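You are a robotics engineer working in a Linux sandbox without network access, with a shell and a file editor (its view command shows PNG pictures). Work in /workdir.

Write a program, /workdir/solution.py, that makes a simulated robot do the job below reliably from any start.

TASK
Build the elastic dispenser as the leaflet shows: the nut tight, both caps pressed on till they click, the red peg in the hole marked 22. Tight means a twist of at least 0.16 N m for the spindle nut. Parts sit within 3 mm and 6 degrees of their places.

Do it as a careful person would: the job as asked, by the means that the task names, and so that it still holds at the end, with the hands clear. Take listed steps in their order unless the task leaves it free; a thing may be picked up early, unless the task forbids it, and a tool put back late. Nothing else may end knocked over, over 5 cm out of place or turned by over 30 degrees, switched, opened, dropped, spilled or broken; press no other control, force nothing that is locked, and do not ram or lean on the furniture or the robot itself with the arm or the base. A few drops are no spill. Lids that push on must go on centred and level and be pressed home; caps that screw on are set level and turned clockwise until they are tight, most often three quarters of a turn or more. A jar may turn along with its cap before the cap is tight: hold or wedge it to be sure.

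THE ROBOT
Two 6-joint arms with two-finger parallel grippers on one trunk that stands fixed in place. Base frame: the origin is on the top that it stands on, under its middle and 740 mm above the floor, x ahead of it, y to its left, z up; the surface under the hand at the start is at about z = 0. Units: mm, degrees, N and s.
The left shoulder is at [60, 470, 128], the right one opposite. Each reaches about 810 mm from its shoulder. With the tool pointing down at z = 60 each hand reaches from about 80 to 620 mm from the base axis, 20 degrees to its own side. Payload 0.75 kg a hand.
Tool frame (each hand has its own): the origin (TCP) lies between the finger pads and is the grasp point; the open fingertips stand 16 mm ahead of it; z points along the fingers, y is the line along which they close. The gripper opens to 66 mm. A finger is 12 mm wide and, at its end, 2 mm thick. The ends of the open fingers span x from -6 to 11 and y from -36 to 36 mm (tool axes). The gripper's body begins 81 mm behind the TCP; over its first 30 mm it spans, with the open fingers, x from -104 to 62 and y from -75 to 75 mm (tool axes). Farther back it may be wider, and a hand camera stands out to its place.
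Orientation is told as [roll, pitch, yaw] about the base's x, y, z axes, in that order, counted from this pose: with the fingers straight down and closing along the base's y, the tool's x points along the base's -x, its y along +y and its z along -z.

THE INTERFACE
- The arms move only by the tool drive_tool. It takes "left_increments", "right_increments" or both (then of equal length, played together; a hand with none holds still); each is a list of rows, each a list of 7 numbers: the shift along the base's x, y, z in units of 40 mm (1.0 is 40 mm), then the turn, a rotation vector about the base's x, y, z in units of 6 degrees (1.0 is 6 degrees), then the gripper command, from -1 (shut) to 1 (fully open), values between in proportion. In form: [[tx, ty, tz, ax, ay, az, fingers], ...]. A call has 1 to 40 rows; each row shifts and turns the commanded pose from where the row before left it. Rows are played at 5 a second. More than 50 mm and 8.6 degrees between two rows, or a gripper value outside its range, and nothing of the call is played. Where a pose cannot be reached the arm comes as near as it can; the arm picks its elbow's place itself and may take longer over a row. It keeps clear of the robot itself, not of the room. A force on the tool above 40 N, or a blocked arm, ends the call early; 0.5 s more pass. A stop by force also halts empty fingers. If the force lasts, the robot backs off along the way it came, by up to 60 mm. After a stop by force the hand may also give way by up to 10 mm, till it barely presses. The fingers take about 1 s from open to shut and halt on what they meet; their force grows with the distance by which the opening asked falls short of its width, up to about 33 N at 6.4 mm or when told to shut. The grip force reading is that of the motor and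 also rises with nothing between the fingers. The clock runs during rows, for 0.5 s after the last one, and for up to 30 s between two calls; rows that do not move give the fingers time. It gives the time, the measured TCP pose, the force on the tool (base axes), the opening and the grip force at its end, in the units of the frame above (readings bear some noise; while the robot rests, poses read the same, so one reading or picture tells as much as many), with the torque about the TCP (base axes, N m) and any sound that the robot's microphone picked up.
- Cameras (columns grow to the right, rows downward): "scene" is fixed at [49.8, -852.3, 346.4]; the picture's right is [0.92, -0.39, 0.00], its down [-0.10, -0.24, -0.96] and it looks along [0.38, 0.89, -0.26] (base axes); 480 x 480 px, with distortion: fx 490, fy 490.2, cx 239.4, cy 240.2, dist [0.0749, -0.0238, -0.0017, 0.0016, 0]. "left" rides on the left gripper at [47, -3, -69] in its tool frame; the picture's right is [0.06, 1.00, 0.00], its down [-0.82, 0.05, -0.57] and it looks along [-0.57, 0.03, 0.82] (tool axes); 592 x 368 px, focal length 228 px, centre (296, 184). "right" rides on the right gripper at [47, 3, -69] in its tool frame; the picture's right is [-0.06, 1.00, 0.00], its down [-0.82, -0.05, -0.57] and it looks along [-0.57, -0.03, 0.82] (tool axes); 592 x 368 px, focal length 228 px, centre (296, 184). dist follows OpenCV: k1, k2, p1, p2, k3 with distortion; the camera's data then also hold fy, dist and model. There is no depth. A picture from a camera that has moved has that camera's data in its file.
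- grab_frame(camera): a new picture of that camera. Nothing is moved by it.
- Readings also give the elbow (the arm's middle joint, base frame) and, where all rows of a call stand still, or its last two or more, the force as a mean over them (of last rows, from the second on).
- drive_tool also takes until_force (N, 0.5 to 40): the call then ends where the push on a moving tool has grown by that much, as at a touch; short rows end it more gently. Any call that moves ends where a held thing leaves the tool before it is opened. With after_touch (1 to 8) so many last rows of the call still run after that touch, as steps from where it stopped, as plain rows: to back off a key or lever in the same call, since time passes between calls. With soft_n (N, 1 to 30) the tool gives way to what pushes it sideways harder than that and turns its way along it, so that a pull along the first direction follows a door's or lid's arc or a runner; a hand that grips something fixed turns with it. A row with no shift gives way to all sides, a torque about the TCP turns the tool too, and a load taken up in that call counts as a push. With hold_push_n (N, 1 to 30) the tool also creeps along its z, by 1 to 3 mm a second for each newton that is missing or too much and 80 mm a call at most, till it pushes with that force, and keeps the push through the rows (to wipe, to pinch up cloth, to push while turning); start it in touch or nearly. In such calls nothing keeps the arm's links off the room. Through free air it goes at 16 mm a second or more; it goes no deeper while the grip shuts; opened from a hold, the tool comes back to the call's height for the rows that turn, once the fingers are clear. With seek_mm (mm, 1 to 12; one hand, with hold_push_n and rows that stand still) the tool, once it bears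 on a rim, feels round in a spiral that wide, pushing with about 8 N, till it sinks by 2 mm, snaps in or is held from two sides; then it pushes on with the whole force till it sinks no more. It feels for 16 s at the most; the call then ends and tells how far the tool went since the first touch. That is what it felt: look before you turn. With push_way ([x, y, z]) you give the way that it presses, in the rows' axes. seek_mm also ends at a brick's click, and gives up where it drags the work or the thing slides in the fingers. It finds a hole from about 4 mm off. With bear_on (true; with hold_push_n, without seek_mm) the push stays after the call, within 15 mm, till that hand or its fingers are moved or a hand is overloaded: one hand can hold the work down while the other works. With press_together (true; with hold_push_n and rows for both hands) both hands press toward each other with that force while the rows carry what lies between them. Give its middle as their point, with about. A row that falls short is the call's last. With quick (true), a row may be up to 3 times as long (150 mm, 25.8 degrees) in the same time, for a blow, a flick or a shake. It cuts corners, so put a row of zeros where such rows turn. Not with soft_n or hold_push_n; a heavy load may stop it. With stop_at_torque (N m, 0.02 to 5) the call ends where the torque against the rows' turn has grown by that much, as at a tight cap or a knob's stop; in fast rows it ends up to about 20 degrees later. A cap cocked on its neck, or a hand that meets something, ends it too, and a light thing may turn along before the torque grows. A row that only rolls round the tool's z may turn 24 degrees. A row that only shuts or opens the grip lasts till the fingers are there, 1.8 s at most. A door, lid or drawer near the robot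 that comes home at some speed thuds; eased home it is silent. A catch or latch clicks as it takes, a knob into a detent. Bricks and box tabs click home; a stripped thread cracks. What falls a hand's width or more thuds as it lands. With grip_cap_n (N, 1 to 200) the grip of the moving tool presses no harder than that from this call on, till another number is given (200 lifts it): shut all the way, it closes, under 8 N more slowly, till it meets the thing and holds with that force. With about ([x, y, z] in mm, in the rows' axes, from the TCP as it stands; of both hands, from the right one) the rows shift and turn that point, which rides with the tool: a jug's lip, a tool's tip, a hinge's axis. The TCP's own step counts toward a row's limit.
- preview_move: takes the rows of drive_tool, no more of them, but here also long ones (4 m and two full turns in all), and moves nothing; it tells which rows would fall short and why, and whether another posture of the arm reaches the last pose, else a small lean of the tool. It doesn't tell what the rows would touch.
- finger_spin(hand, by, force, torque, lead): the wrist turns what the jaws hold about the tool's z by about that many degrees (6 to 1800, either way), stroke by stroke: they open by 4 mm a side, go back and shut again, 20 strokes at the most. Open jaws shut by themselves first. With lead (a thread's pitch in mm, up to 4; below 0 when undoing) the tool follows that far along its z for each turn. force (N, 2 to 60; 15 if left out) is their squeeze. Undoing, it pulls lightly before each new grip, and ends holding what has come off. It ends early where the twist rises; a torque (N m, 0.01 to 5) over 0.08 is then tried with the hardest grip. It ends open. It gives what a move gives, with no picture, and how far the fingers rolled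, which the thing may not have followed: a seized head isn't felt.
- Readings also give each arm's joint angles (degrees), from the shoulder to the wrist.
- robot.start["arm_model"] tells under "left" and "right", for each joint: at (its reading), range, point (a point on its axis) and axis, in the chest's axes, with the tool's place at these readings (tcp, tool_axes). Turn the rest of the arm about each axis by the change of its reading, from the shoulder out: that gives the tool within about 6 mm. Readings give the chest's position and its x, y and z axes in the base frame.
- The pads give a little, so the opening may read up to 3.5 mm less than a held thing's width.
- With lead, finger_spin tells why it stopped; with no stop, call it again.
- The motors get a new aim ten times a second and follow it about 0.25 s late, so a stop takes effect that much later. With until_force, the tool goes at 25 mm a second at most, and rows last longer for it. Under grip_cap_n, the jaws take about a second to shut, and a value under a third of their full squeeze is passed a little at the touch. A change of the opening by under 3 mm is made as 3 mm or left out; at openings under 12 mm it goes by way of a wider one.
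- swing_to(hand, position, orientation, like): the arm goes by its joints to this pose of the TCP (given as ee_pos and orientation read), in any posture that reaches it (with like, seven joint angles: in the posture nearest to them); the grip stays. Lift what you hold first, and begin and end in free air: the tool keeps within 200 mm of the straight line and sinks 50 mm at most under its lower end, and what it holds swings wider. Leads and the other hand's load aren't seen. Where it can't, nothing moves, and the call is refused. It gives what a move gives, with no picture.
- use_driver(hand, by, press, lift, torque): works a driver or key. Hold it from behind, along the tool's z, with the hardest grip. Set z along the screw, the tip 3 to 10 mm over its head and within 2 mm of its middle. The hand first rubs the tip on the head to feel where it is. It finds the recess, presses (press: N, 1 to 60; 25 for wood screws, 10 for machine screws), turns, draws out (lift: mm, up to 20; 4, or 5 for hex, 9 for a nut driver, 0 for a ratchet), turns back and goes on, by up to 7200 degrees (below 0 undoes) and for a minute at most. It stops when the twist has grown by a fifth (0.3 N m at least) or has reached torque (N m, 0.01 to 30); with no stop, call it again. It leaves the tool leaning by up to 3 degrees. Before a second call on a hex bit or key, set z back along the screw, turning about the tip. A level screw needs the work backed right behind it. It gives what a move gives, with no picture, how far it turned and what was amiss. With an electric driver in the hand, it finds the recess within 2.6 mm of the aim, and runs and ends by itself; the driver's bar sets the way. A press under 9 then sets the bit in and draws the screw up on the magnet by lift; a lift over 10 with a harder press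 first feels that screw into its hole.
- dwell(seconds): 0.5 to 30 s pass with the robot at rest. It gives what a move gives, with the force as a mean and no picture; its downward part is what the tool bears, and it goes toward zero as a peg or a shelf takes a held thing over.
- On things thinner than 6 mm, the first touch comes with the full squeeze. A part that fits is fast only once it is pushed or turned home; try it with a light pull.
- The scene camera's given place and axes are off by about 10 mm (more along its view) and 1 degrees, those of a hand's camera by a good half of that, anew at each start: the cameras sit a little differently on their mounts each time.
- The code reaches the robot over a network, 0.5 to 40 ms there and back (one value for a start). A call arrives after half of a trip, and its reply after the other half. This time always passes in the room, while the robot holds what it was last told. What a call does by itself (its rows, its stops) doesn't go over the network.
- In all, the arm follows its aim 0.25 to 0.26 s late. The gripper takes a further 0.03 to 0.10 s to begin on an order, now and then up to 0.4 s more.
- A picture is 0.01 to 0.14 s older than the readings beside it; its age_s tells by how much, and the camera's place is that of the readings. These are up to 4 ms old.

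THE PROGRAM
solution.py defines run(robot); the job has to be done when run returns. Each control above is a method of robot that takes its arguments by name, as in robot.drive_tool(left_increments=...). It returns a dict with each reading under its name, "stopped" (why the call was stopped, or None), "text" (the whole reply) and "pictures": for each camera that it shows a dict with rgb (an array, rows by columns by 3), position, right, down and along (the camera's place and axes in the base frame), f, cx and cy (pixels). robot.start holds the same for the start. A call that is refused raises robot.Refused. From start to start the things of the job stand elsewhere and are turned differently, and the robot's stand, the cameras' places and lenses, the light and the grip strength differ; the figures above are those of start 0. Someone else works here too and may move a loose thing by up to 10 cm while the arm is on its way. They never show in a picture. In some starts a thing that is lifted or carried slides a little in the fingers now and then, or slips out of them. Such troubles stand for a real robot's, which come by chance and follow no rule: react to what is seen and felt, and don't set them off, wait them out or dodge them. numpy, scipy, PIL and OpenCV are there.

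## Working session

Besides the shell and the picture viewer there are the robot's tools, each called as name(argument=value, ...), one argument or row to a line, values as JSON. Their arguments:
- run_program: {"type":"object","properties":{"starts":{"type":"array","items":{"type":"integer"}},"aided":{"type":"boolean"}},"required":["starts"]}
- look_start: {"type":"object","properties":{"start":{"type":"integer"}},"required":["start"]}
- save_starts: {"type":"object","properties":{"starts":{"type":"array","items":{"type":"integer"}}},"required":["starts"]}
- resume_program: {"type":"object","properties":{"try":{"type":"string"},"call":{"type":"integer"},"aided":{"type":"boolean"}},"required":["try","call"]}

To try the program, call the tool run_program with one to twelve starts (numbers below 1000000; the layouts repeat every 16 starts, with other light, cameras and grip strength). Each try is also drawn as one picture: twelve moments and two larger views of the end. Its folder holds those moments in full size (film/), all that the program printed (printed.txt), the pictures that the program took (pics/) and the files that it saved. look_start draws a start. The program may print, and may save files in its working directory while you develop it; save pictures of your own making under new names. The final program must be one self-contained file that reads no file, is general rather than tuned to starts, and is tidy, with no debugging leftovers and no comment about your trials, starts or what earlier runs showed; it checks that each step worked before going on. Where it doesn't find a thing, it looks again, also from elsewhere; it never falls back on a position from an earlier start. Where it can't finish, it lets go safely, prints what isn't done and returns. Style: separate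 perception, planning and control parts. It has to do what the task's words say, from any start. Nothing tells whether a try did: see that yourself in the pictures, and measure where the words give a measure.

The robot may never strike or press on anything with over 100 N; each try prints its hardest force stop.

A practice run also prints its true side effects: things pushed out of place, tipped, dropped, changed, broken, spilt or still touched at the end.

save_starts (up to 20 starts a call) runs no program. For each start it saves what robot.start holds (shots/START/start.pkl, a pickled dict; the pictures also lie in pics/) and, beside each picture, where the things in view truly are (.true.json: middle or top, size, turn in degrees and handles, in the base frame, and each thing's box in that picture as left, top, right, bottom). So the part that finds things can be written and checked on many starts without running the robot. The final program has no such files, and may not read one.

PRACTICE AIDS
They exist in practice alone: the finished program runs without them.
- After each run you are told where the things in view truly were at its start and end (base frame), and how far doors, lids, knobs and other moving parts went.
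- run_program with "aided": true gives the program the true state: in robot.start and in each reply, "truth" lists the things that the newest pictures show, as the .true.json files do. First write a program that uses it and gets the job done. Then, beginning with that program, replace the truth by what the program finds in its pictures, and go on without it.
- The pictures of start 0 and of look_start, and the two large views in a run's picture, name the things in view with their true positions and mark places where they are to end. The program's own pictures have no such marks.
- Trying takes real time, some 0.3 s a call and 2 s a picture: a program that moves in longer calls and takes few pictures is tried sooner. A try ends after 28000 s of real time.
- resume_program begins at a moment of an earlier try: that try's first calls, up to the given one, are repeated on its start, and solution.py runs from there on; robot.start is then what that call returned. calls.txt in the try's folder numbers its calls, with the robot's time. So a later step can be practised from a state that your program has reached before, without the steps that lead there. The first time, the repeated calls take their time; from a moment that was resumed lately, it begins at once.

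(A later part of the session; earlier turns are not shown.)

```bash
cd /workdir && cat src/40_parts.py src/45_scene.py
```

```text
# ----------------------------------------------------------------------------
# Perception: the board and the parts
# ----------------------------------------------------------------------------

FLIP = turn([np.pi, 0, 0])
LEAST_SUPPORT = 0.52


class Part:
    """A part of the kit as it was last seen."""

    def __init__(self, kind, place, merit=0.0):
        self.kind, self.place, self.merit = kind, place, merit

    @property
    def middle(self):
        return apply(self.place, UP * self.kind.shape.height / 2)

    @property
    def lean(self):
        """Degrees from standing upright."""
        return angle_between(self.place[:3, 2], UP)


def find_board(views, base):
    guesses = [pose(p=(base[0, 3] + ahead, base[1, 3] + aside, 0)) for ahead in (115, 135, 155) for aside in (-15, 0, 15)]
    fits = [fit_shape(BOARD, views, guess, (15, 15, 0.01, 0.01, 0.01, 2), reaches=(16, 10, 6, 3, 2)) for guess in guesses]
    fit = max(fits, key=lambda fit: fit.count)
    return fit.place if fit.support > 0.3 else None


def board_colour(views, board):
    """The logarithms of the board's colour in one camera's views."""
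    points = apply(board, list(product(range(-280, 80, 20), range(-350, 351, 20), [BOARD_TOP])))
    points = points[np.abs(apply(inverse(board), points)[:, :2] - (-130, 0)).dot(np.diag([1 / 110, 1 / 180])).max(1) > 1]
    return np.median(np.concatenate([view.colours(points[view.sees(points)]) for view in views]), 0)


def within_work_area(board, points):
    local = apply(inverse(board), points)
    behind_leaflet = (local[..., 0] > LEAFLET_FOOT + 5) & (np.abs(local[..., 1]) < LEAFLET_HALF_WIDTH)
    return ~behind_leaflet & (local[..., 0] > -400) & (local[..., 0] < 200) & (np.abs(local[..., 1]) < 500)


def blended(views, height, measure):
    """The mean over the views of a measure of their maps of one level."""
    total, weight = 0.0, 0.02
    for view in views:
        colours, worth = view.from_above(height)
        total, weight = total + worth * measure(colours - np.float32(view.grey)), weight + worth
    return total / weight


def edge_directions(colours):
    """Edges as complex numbers of twice their normal's angle, strong ones no larger than 1."""
    slope = cv2.Sobel(colours, -1, 0, 1) + 1j * cv2.Sobel(colours, -1, 1, 0)
    doubled = (slope * slope).sum(2)
    return doubled / (np.abs(doubled) + 0.6)


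def likeness(kind, views, level):
    """A map of how much each place looks like a part on this level: by hue if small, else by outline."""
    if kind.shape.radius < 15:
        own = unit(kind.hue).astype(np.float32)
        tint = blended(views, level + 0.55 * kind.shape.height, lambda colours: np.maximum(
            -np.diff(colours) @ own - 1.2 * np.abs(np.diff(colours) @ (own[::-1] * np.float32([1, -1]))), 0))
        return cv2.GaussianBlur(tint, (0, 0), 0.5 * kind.shape.radius / CELL) - cv2.GaussianBlur(tint, (0, 0), 16 / CELL)
    body = kind.shape.solids[0]
    top = body.corners[:, 2].max()
    edges = blended(views, level + top, edge_directions)
    points, _, out = (np.concatenate(column) for column in zip(*body.edges(1e3 * UP)))
    points, out = points[points[:, 2] > top - 0.1], out[points[:, 2] > top - 0.1]
    half, scores = int(kind.shape.radius / CELL) + 4, []
    for yaw in range(0, 180, 10 if kind is BRIDGE else 180):
        stencil = np.zeros((2 * half + 1, 2 * half + 1), complex)
        cells = np.round(points @ turn_z(yaw).T / CELL).astype(int)[:, :2] + half
        np.add.at(stencil, tuple(cells.T), (out @ turn_z(yaw).T @ (1, 1j, 0)) ** 2 / len(points))
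        scores.append(sum(cv2.filter2D(np.float32(part(edges)), -1, cv2.GaussianBlur(part(stencil).copy(), (0, 0), 0.8))
                          for part in (np.real, np.imag)))
    return np.max(scores, 0)


def peaks(scores, radius):
    """The places of a map's peaks, from the highest down to a third of it."""
    least = max(scores.max() / 3, 0.04)
    while scores.max() > least:
        point = GRID[np.unravel_index(scores.argmax(), scores.shape)].astype(float)
        yield point
        scores = scores * (np.linalg.norm(GRID - point, axis=2) > radius)


def best_views(views, point, count):
    """The nearest of the views that show a point."""
    showing = [view for view in views if view.sees(point)[0]]
    return sorted(showing, key=lambda view: np.linalg.norm(point - view.camera[:3, 3]))[:count]


def hue_error(kind, colour):
    """How far a colour, taken against the board's, is from a kind's; 1 is what light can explain."""
    hue, own = -np.diff(colour), np.array(kind.hue)
    strength = np.clip(hue @ own / (own @ own), 0.45, 1.5)
    return np.linalg.norm(hue - strength[..., None] * own, axis=-1) / (0.13 + 0.25 * np.linalg.norm(own))


def rim_hue_error(kind, place, views, others=()):
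    """The hue_error of what the pictures have just inside the outline of a part at this place."""
    colours = []
    for view in views:
        match = view.edge_matches(kind.shape, place, others, 1.5)
        if match is not None:
            rim = match.cues == kind.shape.solids[0].colour
            if rim.any():
                inside = view.project(apply(place, match.points[rim])) - 2.5 * match.normals[rim]
                colours.append(log_colour(view.sample(view.rgb, inside[None])[0]) - view.grey)
    return hue_error(kind, np.median(np.concatenate(colours), 0)) if colours else np.inf


def bore_evidence(shape, place, views):
    """From -1 to 1: whether the bores that face the cameras look dark."""
    signs = []
    for view, hole in product(views, shape.holes):
        centre = apply(place, hole.centre)
        if hole.dark and hole.facing * unit(view.camera[:3, 3] - centre) @ place[:3, 2] > 0.4:
            inner, outer = (view.colours(apply(place, circle_edge(hole.centre, share * hole.radius)[0])).mean()
                            for share in (0.4, 1.5))
            signs.append(2 * ramp(outer - inner, 0.1, 0.4) - 1)
    return np.mean(signs) if signs else 0.0


def resting_turns(kind):
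    """The ways in which a part can rest, each with the height of its middle."""
    half = kind.shape.height / 2
    if kind is BRIDGE:
        return [(turn_z(yaw), half) for yaw in range(0, 360, 30)]
    turns = [(np.eye(3), half)] + [(FLIP, half)] * (kind in (CAP, PEG))
    if kind in (ROLLER, CAP, PEG):
        turns += [(turn_z(yaw) @ turn([0, np.pi / 2, 0]), kind.shape.radius)
                  for yaw in range(0, 180 if kind is ROLLER else 360, 45)]
    return turns


def refit(part, views, doubt=(5, 5, 5, 4, 4, 8), reaches=(8, 5, 3, 2, 1.5), others=()):
    """The part fitted to the views from where it is thought to be; its merit is 0 where it is not there."""
    shape = part.kind.shape
    fit = fit_shape(shape, views, part.place, doubt, reaches, others, pivot=pose(p=part.middle))
    there = (fit.support > LEAST_SUPPORT and fit.count > 25
             and rim_hue_error(part.kind, fit.place, views, others) < 1 + ramp(fit.support, 0.7, 1.0))
    return Part(part.kind, fit.place, there * (fit.support + 0.15 * bore_evidence(shape, fit.place, views)))


def identify(kind, views, point, level, others=()):
    """The best fit of a kind of part that rests near a point, on about this level."""
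    best = None
    for R, height in resting_turns(kind):
        guess = pose(R, np.r_[point[:2], level + height] - R[:, 2] * kind.shape.height / 2)
        part = refit(Part(kind, guess), views, (6, 6, 8, 4, 4, 20), others=others)
        part.merit *= 1.0 if part.lean < 30 else 0.92
        best = part if best is None or part.merit > best.merit else best
        if best.merit > 0.84 and kind is not BRIDGE:
            break
    return best


def find_parts(kind, views, allowed, count, levels, others=()):
    """Up to count parts of a kind, the likeliest first; allowed maps the places that may hold one."""
    scores = np.array([likeness(kind, views, level) for level in levels])
    found = []
    for point in islice(peaks(scores.max(0) * allowed, 8 + 0.4 * kind.shape.radius), count + 5):
        level = levels[scores[(slice(None), *cell_of(point))].argmax()]
        near = best_views(views, point + (level + kind.shape.height / 2) * UP, 2)
        part = identify(kind, near, point, level, others) if near else None
        if part and part.merit > 0 and -8 < part.middle[2] < 100:
            found = distinct(found + [part])
        if sum(part.merit > 0.85 for part in found) >= count:
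            break
    return found[:count]


def distinct(parts):
    """The parts by falling merit, without those that overlap a better one."""
    kept = []
    for part in sorted(parts, key=lambda part: -part.merit):
        if all(gap(part.middle, other.middle) > 1.2 * min(part.kind.shape.radius, other.kind.shape.radius)
               for other in kept):
            kept.append(part)
    return kept
class Scene:
    """What is known of the table: the board, the base, and the parts, loose or fitted."""

    def __init__(self, board, base):
        self.board, self.base = board, base
        self.loose, self.fitted = [], []

    def seated(self, kind, seat):
        return Part(kind, self.base @ pose(p=seat))

    def parts(self, without=None):
        return [self.seated(*step) for step in self.fitted] + [part for part in self.loose if part is not without]

    def things(self, without=None):
        """All that stands on the board, as (shape, place), the base first."""
        return [(BASE, self.base)] + [(part.kind.shape, part.place) for part in self.parts(without)]

    def follow_base(self, views):
        """Brings the base's place up to date from the views that show most of it; tells whether it was found."""
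        plate = apply(self.base, list(product(range(-140, 141, 35), (-60, 0, 60), [PLATE_TOP])))
        views = sorted(views, key=lambda view: -view.sees(plate).sum())[:4]
        others = self.things()[1:1 + len(self.fitted)]
        fits = [fit_base(view, self.base, (5, 5, 1.5, 0.3, 0.3, 2), others) for view in views]
        note("base " + " ".join(f"s{fit.support:.2f} n{fit.count} {(fit.place - self.base)[:3, 3].round(1)}" for fit in fits), 1)  #D
        fits = [fit for fit in fits if fit.support > 0.7 and fit.count > 100] or list(filter(None, map(find_base, views)))
        if fits:
            self.base = flat_on_board(np.average([fit.place for fit in fits], 0, [fit.count for fit in fits]))
        return bool(fits)

    def take_stock(self, views):
        """Finds the loose parts, large ones first."""
        self.loose = []
        for kind in sorted(LEAFLET_ORDER, key=lambda kind: -kind.shape.radius):
            count = len(kind.seats) - sum(fitted is kind for fitted, _ in self.fitted)
            taken = np.zeros(GRID.shape[:2], np.float32)
            for part in self.parts():
                stamp(taken, part.kind.shape, part.place)
            allowed = within_work_area(self.board, GRID) & (taken == 0)
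            levels = (BOARD_TOP, BOARD_TOP + 10) if kind in (WASHER, BRIDGE) else (BOARD_TOP, 0.0)
            if count:
                self.loose += find_parts(kind, views, allowed, count, levels, self.things())
        note("stock " + " ".join(f"{show(p)}" for p in self.loose), 1)  #D

    def base_near(self, view, seat, others=()):
        """The base's place as one picture has it, at its truest near a seat, or None if it is not there."""
        fit = fit_base(view, self.base, (1.5, 1.5, 1, 0.15, 0.15, 0.5), [*others, *self.things()[1:]],
                       self.base @ pose(p=seat))
        note(f"  base near s{fit.support:.2f} n{fit.count} d{(apply(fit.place, seat) - apply(self.base, seat)).round(1)}", 1)  #D
        hidden = fit.count <= 40 * fit.support
        return self.base if hidden else fit.place if fit.support > 0.65 else None

    def on_seat(self, kind, seat, views):
        """The part that is on this seat's pin or in its hole, at any height, or None."""
        middle = apply(self.base, seat)
        others = [(BASE, self.base)] + [(part.kind.shape, part.place) for part in self.parts()
                                        if part.kind is not kind or gap(part.middle, middle) > 8]
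        best = None
        for height in np.arange(0, kind.entry - seat[2] + 6, 6):
            tilt = 6.0 if height else 1.5
            part = refit(self.seated(kind, seat + height * UP), views, (1.2, 1.2, 3, tilt, tilt, 1.5),
                         (6, 4, 3, 2, 1.5), others)
            there = gap(part.place[:3, 3], middle) < 3.5 and part.place[2, 3] > middle[2] - 3
            if there and part.merit > (best.merit + 0.05 if best else 0):
                best = part
            if best and best.merit > 0.8:
                break
        return best


def in_fingers(kind, view, held, others=()):
    """A held part's pose in the tool's frame, also if it has slid, or None if it is not seen there."""
    pivot, best = view.tool @ pose(p=GRIP_POINT), None
    for ahead, down, tilt in product((0, -6, 6), (0, 7), (0, -14, 14)):
        guess = pivot @ small([ahead, 0, down, 0, np.radians(tilt), 0]) @ pose(p=-GRIP_POINT) @ held
        fit = fit_shape(kind.shape, [view], guess, (3, 0.3, 2.5, 0.8, 5, 1.2), (12, 7, 4, 2.5, 2), others, pivot)
        best = fit if best is None or fit.support > best.support + 0.06 else best
        if best.support > 0.75:
            break
    note(f"  in fingers s{best.support:.2f} n{best.count} turn{(offset_of(inverse(view.tool) @ best.place @ inverse(held)) / DEGREES)[3:].round(1)} shift{(inverse(view.tool) @ best.place - held)[:3, 3].round(1)}", 1)  #D
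    return inverse(view.tool) @ best.place if best.support > 0.45 else None
```

```bash
cd /workdir && cat src/50_planning.py
```

```text
# ----------------------------------------------------------------------------
# Planning
# ----------------------------------------------------------------------------

LONGEST_STRETCH = 585.0
JOINT_LIMITS = np.array([(-120, 150), (-40, 64), (15, 160), (-100, 100), (22, 119), (-162, 162)], float)


def reachable(chain, tool, stretch=LONGEST_STRETCH):
    joints = chain.backward(tool)
    return chain.stretch(tool) <= stretch and bool(np.all((joints > JOINT_LIMITS[:, 0]) & (joints < JOINT_LIMITS[:, 1])))


def lean(toward, degrees):
    """The rotation that swings a hanging tool's fingers toward a bearing."""
    return turn(heading(toward - 90) * np.radians(degrees))


def parking(chain):
    return pose(tool_turn(30 * chain.sign), (190, -390 * chain.sign, 260))


def viewpoint(chain, point, distance, spin, outward=0.0, sideways=0.0):
    """A tool pose whose camera has the point in the free part of its picture, or None.

    spin turns the hand from the arm's own bearing; it leans in or out as far as it has to.
    """
    way = bearing(point - chain.shoulder)
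    in_tool = np.array([47.0, 0.0, -68.5]) + distance * unit([-0.2, 0.0, 1.0])
    for degrees in sorted(np.arange(-30, 56, 5), key=lambda degrees: abs(degrees - outward)):
        R = lean(way + 90, sideways) @ lean(way, degrees) @ tool_turn(way + spin)
        tool = pose(R, point - R @ in_tool)
        if reachable(chain, tool, LONGEST_STRETCH - 15):
            return tool
    return None


CLUTTER = 40.0
ROBOT_FEET = (((0, 0), 75), ((40, 470), 125), ((40, -470), 125))


def stamp(heights, shape, place):
    """Raises a map of heights to the top of a shape."""
    corners = apply(place, shape.corners)
    (x0, y0), (x1, y1) = cell_of(corners.min(0) - 3), cell_of(corners.max(0) + 3)
    window, to_shape = heights[x0:x1 + 1, y0:y1 + 1], inverse(place)
    start = apply(to_shape, GRID[x0:x1 + 1, y0:y1 + 1].reshape(-1, 3) + 400 * UP)
    for solid in shape.solids:
        near, far = solid.span(start, np.tile(-to_shape[:3, 2], (len(start), 1)), 0.3)
        np.maximum(window, np.where(near < far, 400 - near, 0).reshape(window.shape), out=window)


def widened(heights, margin):
    size = 2 * int(round(margin / CELL)) + 1
    return cv2.dilate(heights, cv2.getStructuringElement(cv2.MORPH_ELLIPSE, (size, size)))


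class Terrain:
    """The heights of all that stands on the table, for a hand that comes from above.

    Beside the board other things may lie, except close to a part of the kit.
    """

    def __init__(self, board, things, bare=()):
        local = apply(inverse(board), GRID)
        heights = np.full(GRID.shape[:2], CLUTTER, np.float32)
        for part in bare:
            heights[np.linalg.norm(GRID - part.middle * (1, 1, 0), axis=2) < part.kind.width / 2 + 34] = 0
        self.inset = (BOARD_HALF - np.abs(local[..., :2])).min(2)
        heights[self.inset > 0] = BOARD_TOP
        leaflet = (local[..., 0] > LEAFLET_FOOT - 4) & (np.abs(local[..., 1]) < LEAFLET_HALF_WIDTH + 4)
        heights[leaflet] = 20 + LEAFLET_SLOPE * (local[leaflet, 0] - LEAFLET_FOOT + 4)
        for at, radius in ROBOT_FEET:
            heights[np.linalg.norm(GRID[..., :2] - at, axis=2) < radius] = 110
        for shape, place in [(Shape(BOARD.solids[1:]), board), *things]:
            stamp(heights, shape, place)
        self.heights = heights
        self.tight, self.loose, self.wide = (widened(heights, margin) for margin in (2, 6, 14))

    def rises(self, points):
        """How far points have to rise to clear the things, with three side margins."""
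        cells = cell_of(points)
        return np.array([(heights[cells] - points[:, 2]).max() for heights in (self.tight, self.loose, self.wide)])

    def free_spots(self, radius):
        """Places on the board where a part of this radius can be set down."""
        free = (widened(self.heights * (self.inset > 0), radius + 8) < BOARD_TOP + 1) & (self.inset > min(radius, 14) + 8)
        free &= (widened(self.heights * (GRID[..., 0] < 150), radius + 8) < 100)
        return GRID[::6, ::6][free[::6, ::6]] + BOARD_TOP * UP


# A way to move a part: the arm, the tool's pose for the pick, the part's poses of which one is
# to be reached, and whether those are its seat.
Move = namedtuple("Move", "cost side pick targets final")
TILTS = (0, 8, 16, 24, 32, 40, 45, 50, -10, -20, -30, -35, -40)
YAWS = range(0, 360, 10)
TIP_CLEARANCE = 2.0
STEEPEST_AT_SEAT = 55.0
NUT_BELOW_TOOL = 15.0


def pick_opening(kind):
    return min(kind.width + 16, FULL_OPEN)


def release_opening(kind):
    return kind.width + 9


def posture_cost(chain, tool):
    """Grows as the arm nears the ends of its reach; infinite beyond them."""
    if not (reachable(chain, tool, 596) and reachable(chain, shifted(tool, 45 * UP), 603)):
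        return np.inf
    joints = chain.backward(tool)
    excess = np.array([chain.stretch(tool) - 545, -20 - joints[1], 45 - joints[4], joints[4] - 105, abs(joints[5]) - 125])
    return (np.maximum(excess, 0) / (30, 12, 15, 10, 40)).dot(np.maximum(excess, 0) / (30, 12, 15, 10, 40)) \
        + abs(joints[5]) / 400 + abs(joints[3]) / 80 + (angle_between(tool[:3, 2], -UP) / 22) ** 2


def placing_cost(chain, tool, checks, slack):
    """The cost of a tool pose, and how far it has to be raised to clear the (terrain, points) checks."""
    cost = posture_cost(chain, tool)
    if cost == np.inf:
        return cost, 0.0
    tight, loose, wide = np.max([terrain.rises(apply(tool, points)) for terrain, points in checks], 0) + TIP_CLEARANCE
    rise = max(tight, 0.0)
    crowding = 1.2 * ramp(loose - rise, 0, 6) + 0.5 * ramp(wide - rise, 0, 10)
    return (cost + 0.3 * rise + crowding if rise <= slack else np.inf), rise


def squared_to(tool, part):
    """The part's pose in the tool's frame; a round part is turned to share the fingers' closing line."""
    held = inverse(tool) @ part.place
    if part.kind is not BRIDGE:
        held[:3, :3] = held[:3, :3] @ turn_z(bearing(held[1, :3]) - 90)
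    return held


def centred(held, kind):
    """A part's pose in the tool's frame once the fingers have shut on it."""
    square = turn_between(held[:3, 1], (0, np.sign(held[1, 1]), 0)) @ held[:3, :3]
    return pose(square, apply(held, kind.grip * UP) * (1, 0, 1) - kind.grip * square[:, 2])


class Planner:
    """Chooses arm and grip for a part, and a place in between where one grip cannot do it."""

    def __init__(self, chains, terrain):
        """terrain(part) gives the Terrain with that part added, or without it for None."""
        self.chains, self.terrain, self.bare = chains, terrain, terrain(None)
        self.hands = {}

    def hand(self, opening):
        if opening not in self.hands:
            self.hands[opening] = hand_points(opening)
        return self.hands[opening]

    def picks(self, part, side):
        """For each angle between tool and part, the cheapest pick as (cost, tool)."""
        kind, axis = part.kind, part.place[:3, 2]
        standing = abs(axis[2]) > 0.7
        level = turn_between(UP, axis * np.sign(axis[2])) if standing else np.eye(3)
        along = bearing(part.place[:3, 0] if standing else axis)
        checks = [(self.terrain(part), self.hand(pick_opening(kind))), (self.bare, self.hand(kind.width))]
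        groups = [YAWS] if standing and kind is not BRIDGE else [[along], [along + 180]]
        for tilt, yaws in product(TILTS, groups):
            options = []
            for yaw in yaws:
                R = level @ tool_turn(yaw, tilt)
                tool = pose(R, apply(part.place, kind.grip * UP) - R @ GRIP_POINT)
                cost, rise = placing_cost(self.chains[side], tool, checks, 5.0)
                options.append((cost, shifted(tool, rise * UP)))
            cost, tool = min(options, key=lambda option: option[0])
            if cost < np.inf:
                yield cost, tool

    def put(self, kind, side, held, targets, steepest=90.0, slack=5.0):
        """The cheapest of the part's target poses as (cost, pose), raised as the hand needs it."""
        checks = [(self.bare, self.hand(release_opening(kind))), (self.bare, self.hand(kind.width))]
        best = (np.inf, None)
        for extra, target in targets:
            tool = target @ inverse(held)
            if angle_between(tool[:3, 2], -UP) <= steepest:
                cost, rise = placing_cost(self.chains[side], tool, checks, slack)
                best = min(best, (cost + extra, shifted(target, rise * UP)), key=lambda option: option[0])
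        return best

    def move(self, part, picks, targets, final):
        """The cheapest Move from (side, cost, tool) picks to (extra cost, pose) targets, or None."""
        best = None
        for side, cost, tool in sorted(picks, key=lambda pick: pick[1]):
            if best is None or cost < best.cost:
                cost += self.put(part.kind, side, squared_to(tool, part), targets,
                                 STEEPEST_AT_SEAT if final else 90.0)[0]
                if cost < (best.cost if best else np.inf):
                    best = Move(cost, side, tool, targets, final)
        return best

    def all_picks(self, part):
        return [(side, *pick) for side in SIDES for pick in self.picks(part, side)]

    def plan(self, part, seat):
        """The next Move on the part's way to its seat, or None."""
        picks, seated = self.all_picks(part), seat_poses(part.kind, seat)
        best = self.move(part, picks, seated, True)
        rest = 90 * round(part.lean / 90)
        for rest, enough in ((max(rest - 90, 0), 6), (rest, np.inf))[:1 + (rest > 0)]:
            if best is None or best.cost > enough:
                best = cheapest_move([best] + [self.relay(part, picks, spot, rest, seated)
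                                               for spot in self.relay_spots(part, seat)])
        return best

    def relay_spots(self, part, seat):
        """A few free places, spread out, near both the part's arm and the seat's."""
        spots = self.bare.free_spots(part.kind.shape.radius)
        shoulders = [min((chain.shoulder for chain in self.chains.values()), key=lambda shoulder: gap(shoulder, point))
                     for point in (part.middle, seat[:3, 3])]
        strain = sum(np.maximum(np.linalg.norm((spots - shoulder)[:, :2], axis=1) - 450, 0) for shoulder in shoulders)
        room = distance_transform_edt(self.bare.heights < BOARD_TOP + 1, CELL)[cell_of(spots)]
        chosen = []
        for spot in spots[np.argsort(strain - 1.5 * np.minimum(room, 90) + 0.05 * np.linalg.norm(spots - part.middle, axis=1))]:
            if len(chosen) < 5 and all(gap(spot, other) > 45 for other in chosen):
                chosen.append(spot)
        return chosen

    def relay(self, part, picks, spot, rest, seated):
        """The Move that sets the part down at a spot, leaning by rest; it bears the cost of the further way.

        A part that is being turned over may be let go at a slant and tip the last bit by itself.
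        """
        kind, turning = part.kind, part.lean - rest > 45
        slants = (0, 10, 20) if turning and kind in (CAP, ROLLER) else (0,)
        targets = [(slant / 8, resting(kind, turn_z(yaw) @ turn([0, way * np.radians(rest + slant), 0]), spot))
                   for yaw, slant, way in product(YAWS, slants, (1, -1) if turning or rest else (1,))]
        move = self.move(part, picks, targets, False)
        if move is None:
            return None
        R = self.put(kind, move.side, squared_to(move.pick, part), targets)[1][:3, :3]
        axis = {0: UP, 90: heading(bearing(R[:, 2])), 180: -UP}[rest]
        there = Part(kind, resting(kind, turn_between(R[:, 2], axis) @ R, spot))
        picks = self.all_picks(there)
        onward = cheapest_move([self.move(there, picks, seated, True),
                                rest and self.relay(there, picks, spot, rest - 90, seated)])
        return onward and move._replace(cost=move.cost + onward.cost + 3)

    def press(self, point, favoured):
        """The arm and the tool's pose that set the shut fingertips on a point."""
        options = []
        for side, tilt, yaw in product(SIDES, (0, 8, 16, 24), YAWS):
            R = tool_turn(yaw, tilt)
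            tool = pose(R, point - R @ FINGERTIPS[:3, 3])
            cost = placing_cost(self.chains[side], tool, [(self.bare, self.hand(0.0))], 0.0)[0]
            options.append((cost + tilt / 8 + 0.3 * (side != favoured), side, tool))
        return self.cheapest(options)

    def spinner(self, nut, stroke):
        """The arm and the upright tool's pose, in line with the nut, at the start of a stroke."""
        options = []
        for side, chain in self.chains.items():
            tool = pose(TOOL_DOWN, nut.place[:3, 3] + NUT_BELOW_TOOL * UP)
            cost = chain.stretch(tool) if reachable(chain, pose(tool_turn(bearing(tool[:3, 3] - chain.shoulder)), tool[:3, 3]), 600) else np.inf
            joints = np.r_[chain.backward(tool)[:5], -chain.sign * stroke / 2]
            options.append((cost, side, chain.forward(joints)))
        return self.cheapest(options)

    @staticmethod
    def cheapest(options):
        cost, side, tool = min(options, key=lambda option: option[0])
        if cost == np.inf:
            raise Trouble("neither arm reaches the place")
        return side, tool


def cheapest_move(moves):
    return min(filter(None, moves), key=lambda move: move.cost, default=None)


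def resting(kind, R, spot):
    """The pose of a part that is turned by R and touches the surface, with its middle over a spot."""
    middle = R[:, 2] * kind.shape.height / 2
    return pose(R, spot - np.r_[middle[:2], (kind.shape.corners @ R[2]).min()])


def seat_poses(kind, seat, yaw=None):
    """A part's poses on its seat, with extra costs that favour a yaw where one is given."""
    turns = (0,) if kind is BRIDGE else range(-180, 180, 10)
    if kind is BRIDGE or yaw is None:
        return [(0.0, seat @ pose(turn_z(degrees))) for degrees in turns]
    return [(abs(degrees) / 4, seat @ pose(turn_z(yaw + degrees))) for degrees in turns]


def likeliest_offset(misses):
    """Where to aim next, after a part has stood on the rim at these offsets from the first aim."""
    if not misses:
        return np.zeros(3)
    offsets = np.stack(np.meshgrid(*[np.arange(-5, 5.1, 0.25)] * 2, 0, indexing="ij"), -1)[:, :, 0]
    chance = np.exp(-(offsets ** 2).sum(2) / (2 * 1.6 ** 2))
    for miss in misses:
        chance *= 1 - 0.85 * np.exp(-(np.linalg.norm((offsets - miss)[..., :2], axis=2) / 1.5) ** 4)
    return offsets.reshape(-1, 3)[cv2.GaussianBlur(chance, (0, 0), 3).argmax()]
```

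```bash
cd /workdir && cat src/60_arm.py
```

```text
# ----------------------------------------------------------------------------
# Control: one arm
# ----------------------------------------------------------------------------

class Arm:
    """Moves a tool to true poses, closing the loop on the readings.

    The commanded joints are the wanted ones, less their sag, plus a lead that overcomes their
    friction, plus a bias that takes up whatever else the readings show.
    """

    FRICTION = np.array([0.25, 0.56, 0.5, 0.12, 0.11, 0.28])
    LEAST_MOVE = np.array([0.08, 0.08, 0.08, 0.04, 0.04, 0.08])
    GAIN = 0.8
    ROWS_PER_CALL, SETTLING_ROWS = 40, 2

    def __init__(self, robot, side, calibration, readings):
        self.robot, self.side, self.calibration, self.readings = robot, side, calibration, readings
        self.chain = calibration.chains[side]
        self.asked, self.clicks = FULL_OPEN, 0
        self.guess_command()
        self.command[:3, :3] = TOOL_DOWN

    def reading(self, name):
        return np.asarray(self.readings[f"{self.side}_{name}"], float)

    @property
    def joints(self):
        R = Rotation.from_euler("xyz", self.reading("orientation"), degrees=True).as_matrix()
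        return self.chain.backward(pose(R @ TOOL_DOWN, self.reading("ee_pos")))

    @property
    def tool(self):
        return self.calibration.tool(self.side, self.joints)

    @property
    def opening(self):
        return float(self.reading("width"))

    @property
    def load(self):
        """The upward force on the tool."""
        return float(self.reading("contact_force")[2])

    @property
    def bias(self):
        return self.chain.backward(self.command) - (self.joints + self.lead - self.chain.sag(self.joints))

    def guess_command(self):
        """Takes the arm as hanging from a command that the robot has set by itself."""
        sag = self.chain.sag(self.joints)
        self.lead = np.clip(sag, -self.FRICTION, self.FRICTION)
        self.command = self.chain.forward(self.joints + self.lead - sag)

    def play(self, commands, **options):
        """Runs through commanded poses, one a row, and lets the arm come to rest."""
        commands = commands + commands[-1:] * self.SETTLING_ROWS
        rows = [[*map(float, np.r_[(b - a)[:3, 3] / 40, np.degrees(turn_of(b[:3, :3] @ a[:3, :3].T)) / 6]),
                 2 * self.asked / FULL_OPEN - 1] for a, b in zip([self.command] + commands, commands)]
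        for first in range(0, len(rows), self.ROWS_PER_CALL):
            batch = rows[first:first + self.ROWS_PER_CALL]
            try:
                reply = self.robot.drive_tool(**{f"{self.side}_increments": batch}, **options)
            except self.robot.Refused as refusal:
                raise Trouble(f"a move was refused: {refusal}") from refusal
            self.readings.update(reply)
            self.command = commands[first + len(batch) - 1]
            self.clicks += any(sound in reply["text"].lower() for sound in ("click", "snap"))
            if reply["stopped"]:
                self.guess_command()
                raise Trouble(f"the {self.side} arm was stopped: {reply['stopped']}")

    def follow(self, path):
        """Runs through joint readings, one a row."""
        start = before = self.joints
        bias, lead, driven, commands = self.bias, self.lead, np.zeros(6, bool), []
        for joints in path:
            moves = np.abs(joints - before) > self.LEAST_MOVE
            lead, driven = np.where(moves, np.sign(joints - before) * self.FRICTION, lead), driven | moves
            before = np.where(moves, joints, before)
            commands.append(self.chain.forward(joints + lead - self.chain.sag(joints) + bias))
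        self.play(commands)
        moved = self.joints - start
        slid = driven & ((np.abs(moved) > 1.5) | (moved * np.sign(lead) > 2 * self.LEAST_MOVE))
        self.lead = np.where(slid, lead, np.clip(path[-1] + lead - self.joints, -self.FRICTION, self.FRICTION))

    def rest(self, bias=None):
        """Takes the lead off the joints, and the strain that has built up since bias was read."""
        joints = self.joints
        command = self.chain.forward(joints - self.chain.sag(joints) + (self.bias if bias is None else bias))
        self.play(self.line(self.command, command, 10.0))
        self.lead = np.clip(joints - self.joints, -self.FRICTION, self.FRICTION)

    def line(self, start, end, pace):
        """Poses along a straight way, eased in and out, of about pace mm a row at the fastest."""
        first, last = self.chain.backward(start), self.chain.backward(end)
        turned = max(np.degrees(np.linalg.norm(turn_of(end[:3, :3] @ start[:3, :3].T))),
                     np.abs(last - first)[[0, 3, 5]].sum())
        count = int(np.ceil(1.3 * max(np.linalg.norm(end[:3, 3] - start[:3, 3]) / pace, turned / 6.5, 0.1)))
        shares = np.arange(1, count + 1) / count
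        shares -= 0.3 * np.sin(2 * np.pi * shares) / (2 * np.pi)
        return [pose(self.chain.forward(first + share * (last - first))[:3, :3],
                     start[:3, 3] + share * (end[:3, 3] - start[:3, 3])) for share in shares]

    def move(self, *stations, pace=38.0):
        path = [self.tool]
        for station in stations:
            path += self.line(path[-1], station, pace)
        self.follow([self.calibration.joints(self.side, tool) for tool in path[1:]])

    def rise(self, height):
        self.move(shifted(self.tool, height * UP), pace=10.0)

    def spin(self, degrees):
        """Turns the last joint alone, clockwise as seen from above."""
        lead = np.sign(degrees) * self.FRICTION[5]
        count, degrees = int(np.ceil(abs(degrees) / 20)), degrees + lead - self.chain.sign * self.lead[5]
        self.play([self.command @ pose(turn_z(degrees * (k + 1) / count)) for k in range(count)])
        self.lead[5] = self.chain.sign * lead

    def nudge(self, frame, aim, drop=0.0, gain=GAIN):
        """Lowers a frame of the tool by drop while the wrist swings and turns it over the aim's."""
        def error(joints):
            place = self.calibration.tool(self.side, joints) @ frame
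            return np.r_[(aim - place)[:2, 3], turn_of(aim[:3, :3] @ place[:3, :3].T)[2], (aim - place)[2, 3]]

        joints, used = self.joints, [3, 4, 5, 1][:3 + (drop > 0)]
        wanted = error(joints) * (1 - gain, 1 - gain, 1 - gain, 1) + (0, 0, 0, drop)
        if drop:
            joints = self.calibration.joints(self.side, shifted(self.tool, -drop * UP))
        levers = np.array([error(joints) - error(joints + np.eye(6)[k]) for k in used])
        joints[used] += np.linalg.solve(levers.T[:len(used)], (error(joints) - wanted)[:len(used)])
        self.follow([(self.joints + joints) / 2, joints])

    def travel(self, target, terrain, load=()):
        """Goes up, across and down to a pose, clear of the terrain with the hand and its load."""
        points = np.concatenate([hand_points(max(self.opening, self.asked))[::2], np.reshape(load, (-1, 3))])
        start = self.tool
        low = min(start[2, 3], target[2, 3])
        way = [start] + self.line(start, target, 14.0)
        clear = max(tool[2, 3] + terrain.rises(apply(tool, points))[2] for tool in way) + 16
        level = max(clear, low)
        stations = [shifted(tool, (level - tool[2, 3]) * UP) for tool in (start, target) if tool[2, 3] < level - 3]
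        self.move(*stations, target)

    def lower(self, frame, aim, step=4.0, gain=GAIN, force=7.0):
        """Brings a frame of the tool down on a plumb line to the aim; gives the height that is left.

        Where something stops it, it pushes with about that force and is then left bearing only lightly.
        """
        stalls, free, calm = 0, self.bias, self.load
        for _ in range(60):
            height, touching = (self.tool @ frame - aim)[2, 3], self.load - calm > 3.5
            if height < 0.8 or stalls == 4 or (stalls and self.load - calm > force):
                break
            drop = min(step, 2.0 if touching else max(height, 2.0))
            self.nudge(frame, aim, drop, gain * (stalls < 2 and not touching))
            sunk = height - (self.tool @ frame - aim)[2, 3]
            stalls = stalls + 1 if sunk < 0.3 * drop else 0
            if sunk > 0.6 * drop and self.load - calm < 3.5:
                free, calm = self.bias, (calm + self.load) / 2
            note(f"  lower {(self.tool @ frame - aim)[:3, 3].round(1)} F{self.reading('contact_force').round()}", 2)  #D
        if stalls:
            self.rest(free)
        return height

    def grip(self, opening, squeeze=200.0):
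        """Asks for an opening in mm, with no more than a squeeze in N, and waits for the fingers."""
        self.asked = float(np.clip(opening, 0, FULL_OPEN))
        self.play([self.command] * (2 if squeeze > 30 else 8), grip_cap_n=squeeze)

    def holds(self, kind):
        return self.asked == 0 and -9 < self.opening - kind.width < 2

    def look(self):
        picture = self.robot.grab_frame(camera=self.side)["pictures"][self.side]
        return HandView(picture, self.side, self.joints, self.opening, self.calibration)
```

```bash
cd /workdir && sed -n 1,260p src/70_job.py
```

```text
# ----------------------------------------------------------------------------
# Control: looking about
# ----------------------------------------------------------------------------

WORK_MIDDLE = np.array([325.0, 0.0, 25.0])
# Distance, spin, outward and sideways lean, and the aim's shift toward the arm.
CALIBRATION_LOOKS = ((260, -130, 20, -10, 30), (200, -60, 15, 20, 70), (300, 0, 35, 0, 0),
                     (240, 120, 25, 10, 40), (220, 45, 10, -20, 60))
# How far ahead, and how far to the arm's side of the base.
SURVEY_AIMS = ((490, 130), (480, 350), (340, 390), (200, 360), (190, 130), (335, 190))
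# What tells one round of looks from the next: further distance, spin and shift to the side.
VARIATIONS = ((0, 0, 0), (-35, 25, -60), (20, -25, 50))


class Lookout:
    """Moves the hand cameras about and keeps the scene up to date."""

    def __init__(self, robot):
        self.calibration = Calibration()
        readings = dict(robot.start)
        self.arms = {side: Arm(robot, side, self.calibration, readings) for side in SIDES}
        self.scene, self.working, self.surveys = None, None, 0

    def terrain(self, without=None, added=None):
        things = self.scene.things(without) + ([(added.kind.shape, added.place)] if added else [])
        return Terrain(self.scene.board, things, self.scene.loose)

    def park(self, arm):
        if self.scene is None:
            arm.move(parking(arm.chain))
        else:
            arm.travel(parking(arm.chain), self.terrain())

    def use(self, side):
        """The arm of this side, with the other one out of its way."""
        if self.working not in (None, side):
            self.park(self.arms[self.working])
        self.working = side
        return self.arms[side]

    def first_sight_of_base(self, arm):
        for shift in (0, -110, 110):
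            tool = viewpoint(arm.chain, WORK_MIDDLE + (0, shift, 0), 350, -58 * arm.chain.sign, 10)
            if tool is not None:
                arm.move(tool)
                view = arm.look()
                fit = find_base(view, self.calibration.base)
                if fit is not None:
                    return view, fit.place
        raise Trouble("the base was not found")

    def calibrate(self, arm, variation):
        sign = arm.chain.sign
        view, guess = self.first_sight_of_base(arm)
        views, middle = [view], np.r_[guess[:2, 3], BOARD_TOP + 15]
        for distance, spin, outward, sideways, nearer in CALIBRATION_LOOKS:
            aim = middle + nearer * heading(bearing(arm.chain.shoulder - middle))
            tool = viewpoint(arm.chain, aim, distance + variation[0] / 2, sign * (spin + variation[1]), outward,
                             sign * sideways)
            if tool is not None:
                arm.move(tool)
                views.append(arm.look())
        if not self.calibration.learn(views):
            raise Trouble(f"the {arm.side} hand could not be placed by its pictures")
        return views

    def scan(self, arm, variation):
        """Pictures of this arm's half of the table."""
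        views, (farther, spin, shift) = [], variation
        for ahead, aside in SURVEY_AIMS:
            aim = np.array([ahead, self.calibration.base[1, 3] - arm.chain.sign * (aside + shift), 20.0])
            tool = viewpoint(arm.chain, aim, 290 + farther, spin - bearing(aim - arm.chain.shoulder))
            if tool is not None:
                if self.scene is None or views:
                    arm.move(tool)
                else:
                    arm.travel(tool, self.terrain())
                views.append(arm.look())
        return views

    def first_survey(self, variation):
        """Learns where hands and cameras truly are, and finds the board."""
        self.calibration.forget()
        self.working, views = "left", []
        for side in ("right", "left"):
            self.calibrate(self.use(side), variation)
            scanned = self.scan(self.arms[side], variation)
            for view in best_views(scanned, self.calibration.base[:3, 3], 2):
                self.calibration.learn_base(view)
            views += scanned
        for view in views:
            view.locate(self.calibration)
        board = find_board(views, self.calibration.base)
        if board is None:
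            raise Trouble("the board was not found")
        for side in SIDES:
            self.calibration.greys[side][:] = board_colour([view for view in views if view.side == side], board)
        self.scene = Scene(board, self.calibration.base)
        return views

    def survey(self):
        """Looks over the whole table, each time from other places, for the base and the loose parts."""
        variation = VARIATIONS[self.surveys % len(VARIATIONS)]
        self.surveys += 1
        if self.scene is None:
            views = self.first_survey(variation)
        else:
            sides = sorted(SIDES, key=lambda side: side != self.working)
            views = [view for side in sides for view in self.scan(self.use(side), variation)]
        if not self.scene.follow_base(views):
            raise Trouble("the base was not found")
        self.scene.take_stock(views)

    def close_looks(self, point, size):
        """Two pictures of a point from different sides, by the arm that is nearer."""
        side = min(SIDES, key=lambda side: gap(point, self.arms[side].chain.shoulder) - 60 * (side == self.working))
        arm, terrain, views = self.use(side), self.terrain(), []
        arm.asked = FULL_OPEN
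        for spin, sideways in ((0, 22), (0, -12), (0, -25), (60, 10), (-60, -10), (0, 0)):
            tool = viewpoint(arm.chain, point, 160 + 0.8 * size, spin, 0, sideways * arm.chain.sign)
            if len(views) < 2 and tool is not None and terrain.rises(apply(tool, hand_points(FULL_OPEN)))[2] < -12:
                arm.travel(tool, terrain)
                views.append(arm.look())
        return views

    def inspect(self, part):
        """Looks at a loose part from near by and brings its place up to date."""
        views = self.close_looks(part.middle, part.kind.shape.radius)
        others = self.scene.things(part)
        level = apply(part.place, part.kind.shape.corners)[:, 2].min()
        seen = refit(part, views, others=others)
        if seen.merit < 0.85:
            seen = max(seen, identify(part.kind, views, part.middle, level, others), key=lambda seen: seen.merit)
        note(f"inspect {show(seen)}", 1)  #D
        if seen.merit == 0:
            [keep(view, [(part.kind.shape, seen.place)], "miss") for view in views]  #D
            raise Trouble(f"the {part.kind.name} is not where it was")
        part.place = seen.place

    def check_seat(self, kind, seat):
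        """The part that is on a seat's pin or in its hole and its height over the seat, or None and None."""
        views = self.close_looks(apply(self.scene.base, seat + kind.shape.height / 2 * UP), kind.shape.radius)
        if not self.scene.follow_base(views):
            raise Trouble("the base is not where it was")
        for view in views:
            seen = self.scene.base_near(view, seat)
            if seen is not None:
                view.camera = self.scene.base @ inverse(seen) @ view.camera
        part = self.scene.on_seat(kind, seat, views)
        note(f"seat {part and show(part)} {part and (apply(inverse(self.scene.base), part.place[:3, 3]) - seat).round(1)}", 1)  #D
        [keep(view, [(kind.shape, (part or self.scene.seated(kind, seat)).place), (BASE, self.scene.base)], "seat") for view in views]  #D
        return part, part and part.place[2, 3] - BOARD_TOP - seat[2]


# ----------------------------------------------------------------------------
# Control: handling the parts
# ----------------------------------------------------------------------------

HOVER = 10.0
SOFT_GRIP = 10.0
LIGHT_PUSH, HARDEST_PUSH = 15.0, 31.0
THREAD_PITCH = 1.25
STROKE = 280.0
TIGHT_TWIST = 0.26


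class Handler:
    """Picks parts, sets them on their seats, and makes them fast."""

    def __init__(self, lookout):
        self.lookout = lookout
        self.carried = None

    @property
    def scene(self):
        return self.lookout.scene

    def planner(self, part):
        return Planner(self.lookout.calibration.chains, lambda added: self.lookout.terrain(part, added))

    def pick(self, arm, part, tool):
        """Takes a part with the tool at this pose; gives its pose in the tool's frame."""
        kind, grip = part.kind, pose(p=GRIP_POINT)
        arm.asked = pick_opening(kind)
        above = apply(part.place, kind.shape.corners)[:, 2].max() + 18 - (tool @ grip)[2, 3]
        arm.travel(shifted(tool, (above + 12) * UP), self.lookout.terrain())
        arm.move(shifted(tool, above * UP), pace=8)
        view = arm.look()
        seen = refit(part, [view], (4, 4, 1, 1, 1, 3), others=self.scene.things(part))
        note(f"above {show(seen)} moved {(seen.middle - part.middle).round(1)} arm {(arm.tool - tool)[:3, 3].round(1)}", 1)  #D
        if seen.merit == 0:
            keep(view, [(kind.shape, seen.place)], "miss")  #D
            raise Trouble(f"the {kind.name} is not where it was")
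        tool, part.place = shifted(tool, seen.middle - part.middle), seen.place
        if arm.lower(grip, tool @ grip, 6.0) > 4:
            raise Trouble(f"the fingers met something beside the {kind.name}")
        held = centred(squared_to(arm.tool, part), kind)
        note(f"at grasp {(arm.tool - tool)[:3, 3].round(1)}", 1)  #D
        arm.grip(0, SOFT_GRIP if kind is WASHER else 200.0)
        note(f"width {arm.opening} force {arm.reading('finger_force')}", 1)  #D
        if not arm.holds(kind):
            raise Trouble(f"the fingers missed the {kind.name}")
        self.carried = (part, held, arm.tool)
        arm.rise(25)
        return held

    def let_go(self, arm, kind):
        self.carried = None
        arm.grip(release_opening(kind))
        arm.rise(kind.shape.height + 15)

    def set_down(self, arm, part, held, tool):
        """Sets the held part down with the tool at about this pose."""
        kind = part.kind
        arm.travel(shifted(tool, 22 * UP), self.lookout.terrain(part), apply(held, kind.shape.corners))
        target = tool @ held
        seen = in_fingers(kind, arm.look(), held)
        if seen is not None:
            held = seen
            arm.move(shifted(target, 16 * UP) @ inverse(held), pace=6)
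        arm.lower(held, target, 5.0)
        part.place = arm.tool @ held
        self.let_go(arm, kind)

    def hover(self, arm, part, held, seat):
        """Holds the part level over its seat; gives its poses in the fingers and when seated.

        The third result is how far above the seat the hand has to stop.
        """
        kind, planner = part.kind, self.planner(part)
        top = max(kind.entry, planner.bare.tight[cell_of(apply(self.scene.base, seat))] - BOARD_TOP)
        over, base, yaw = top - seat[2] + HOVER, self.scene.base, None
        for attempt in range(4):
            targets = seat_poses(kind, base @ pose(p=seat), yaw)
            target = planner.put(kind, arm.side, held, targets, STEEPEST_AT_SEAT + 10, 9.0)[1]
            if target is None:
                raise Trouble(f"the {kind.name} cannot be seated as it lies in the fingers")
            short = target[2, 3] - apply(base, seat)[2]
            tool = shifted(target, (over - short) * UP) @ inverse(held)
            if attempt == 0:
                arm.travel(shifted(tool, 12 * UP), planner.bare, apply(held, kind.shape.corners))
            else:
                arm.move(shifted(tool, 8 * UP), pace=8)
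            arm.move(tool, pace=6)
            view = arm.look()
            held = in_fingers(kind, view, held) if arm.holds(kind) else None
            if held is None:
                keep(view, [], "miss")  #D
                raise Trouble(f"the {kind.name} is not in the fingers as it should be")
            base = self.scene.base_near(view, seat, [(kind.shape, view.tool @ held)])
            keep(view, [(kind.shape, view.tool @ held), (BASE, self.scene.base if base is None else base)], "sight")  #D
            if base is None:
                raise Trouble("the base is not where it was")
            place = view.tool @ held
            yaw = 0.0 if kind is BRIDGE else bearing((inverse(base) @ place)[:3, 0])
            aim = base @ pose(turn_z(yaw), seat)
            note(f"hover {(place - aim)[:3, 3].round(1)} lean {angle_between(place[:3, 2], UP):.1f} yaw {wrap(bearing(place[:3, 0]) - bearing(aim[:3, 0])):.1f}", 1)  #D
            if angle_between(place[:3, 2], UP) < 1.8 + 0.4 * attempt and gap(place[:3, 3], aim[:3, 3]) < 4 + attempt:
                return held, aim, short
        raise Trouble(f"the {kind.name} could not be held level")
```

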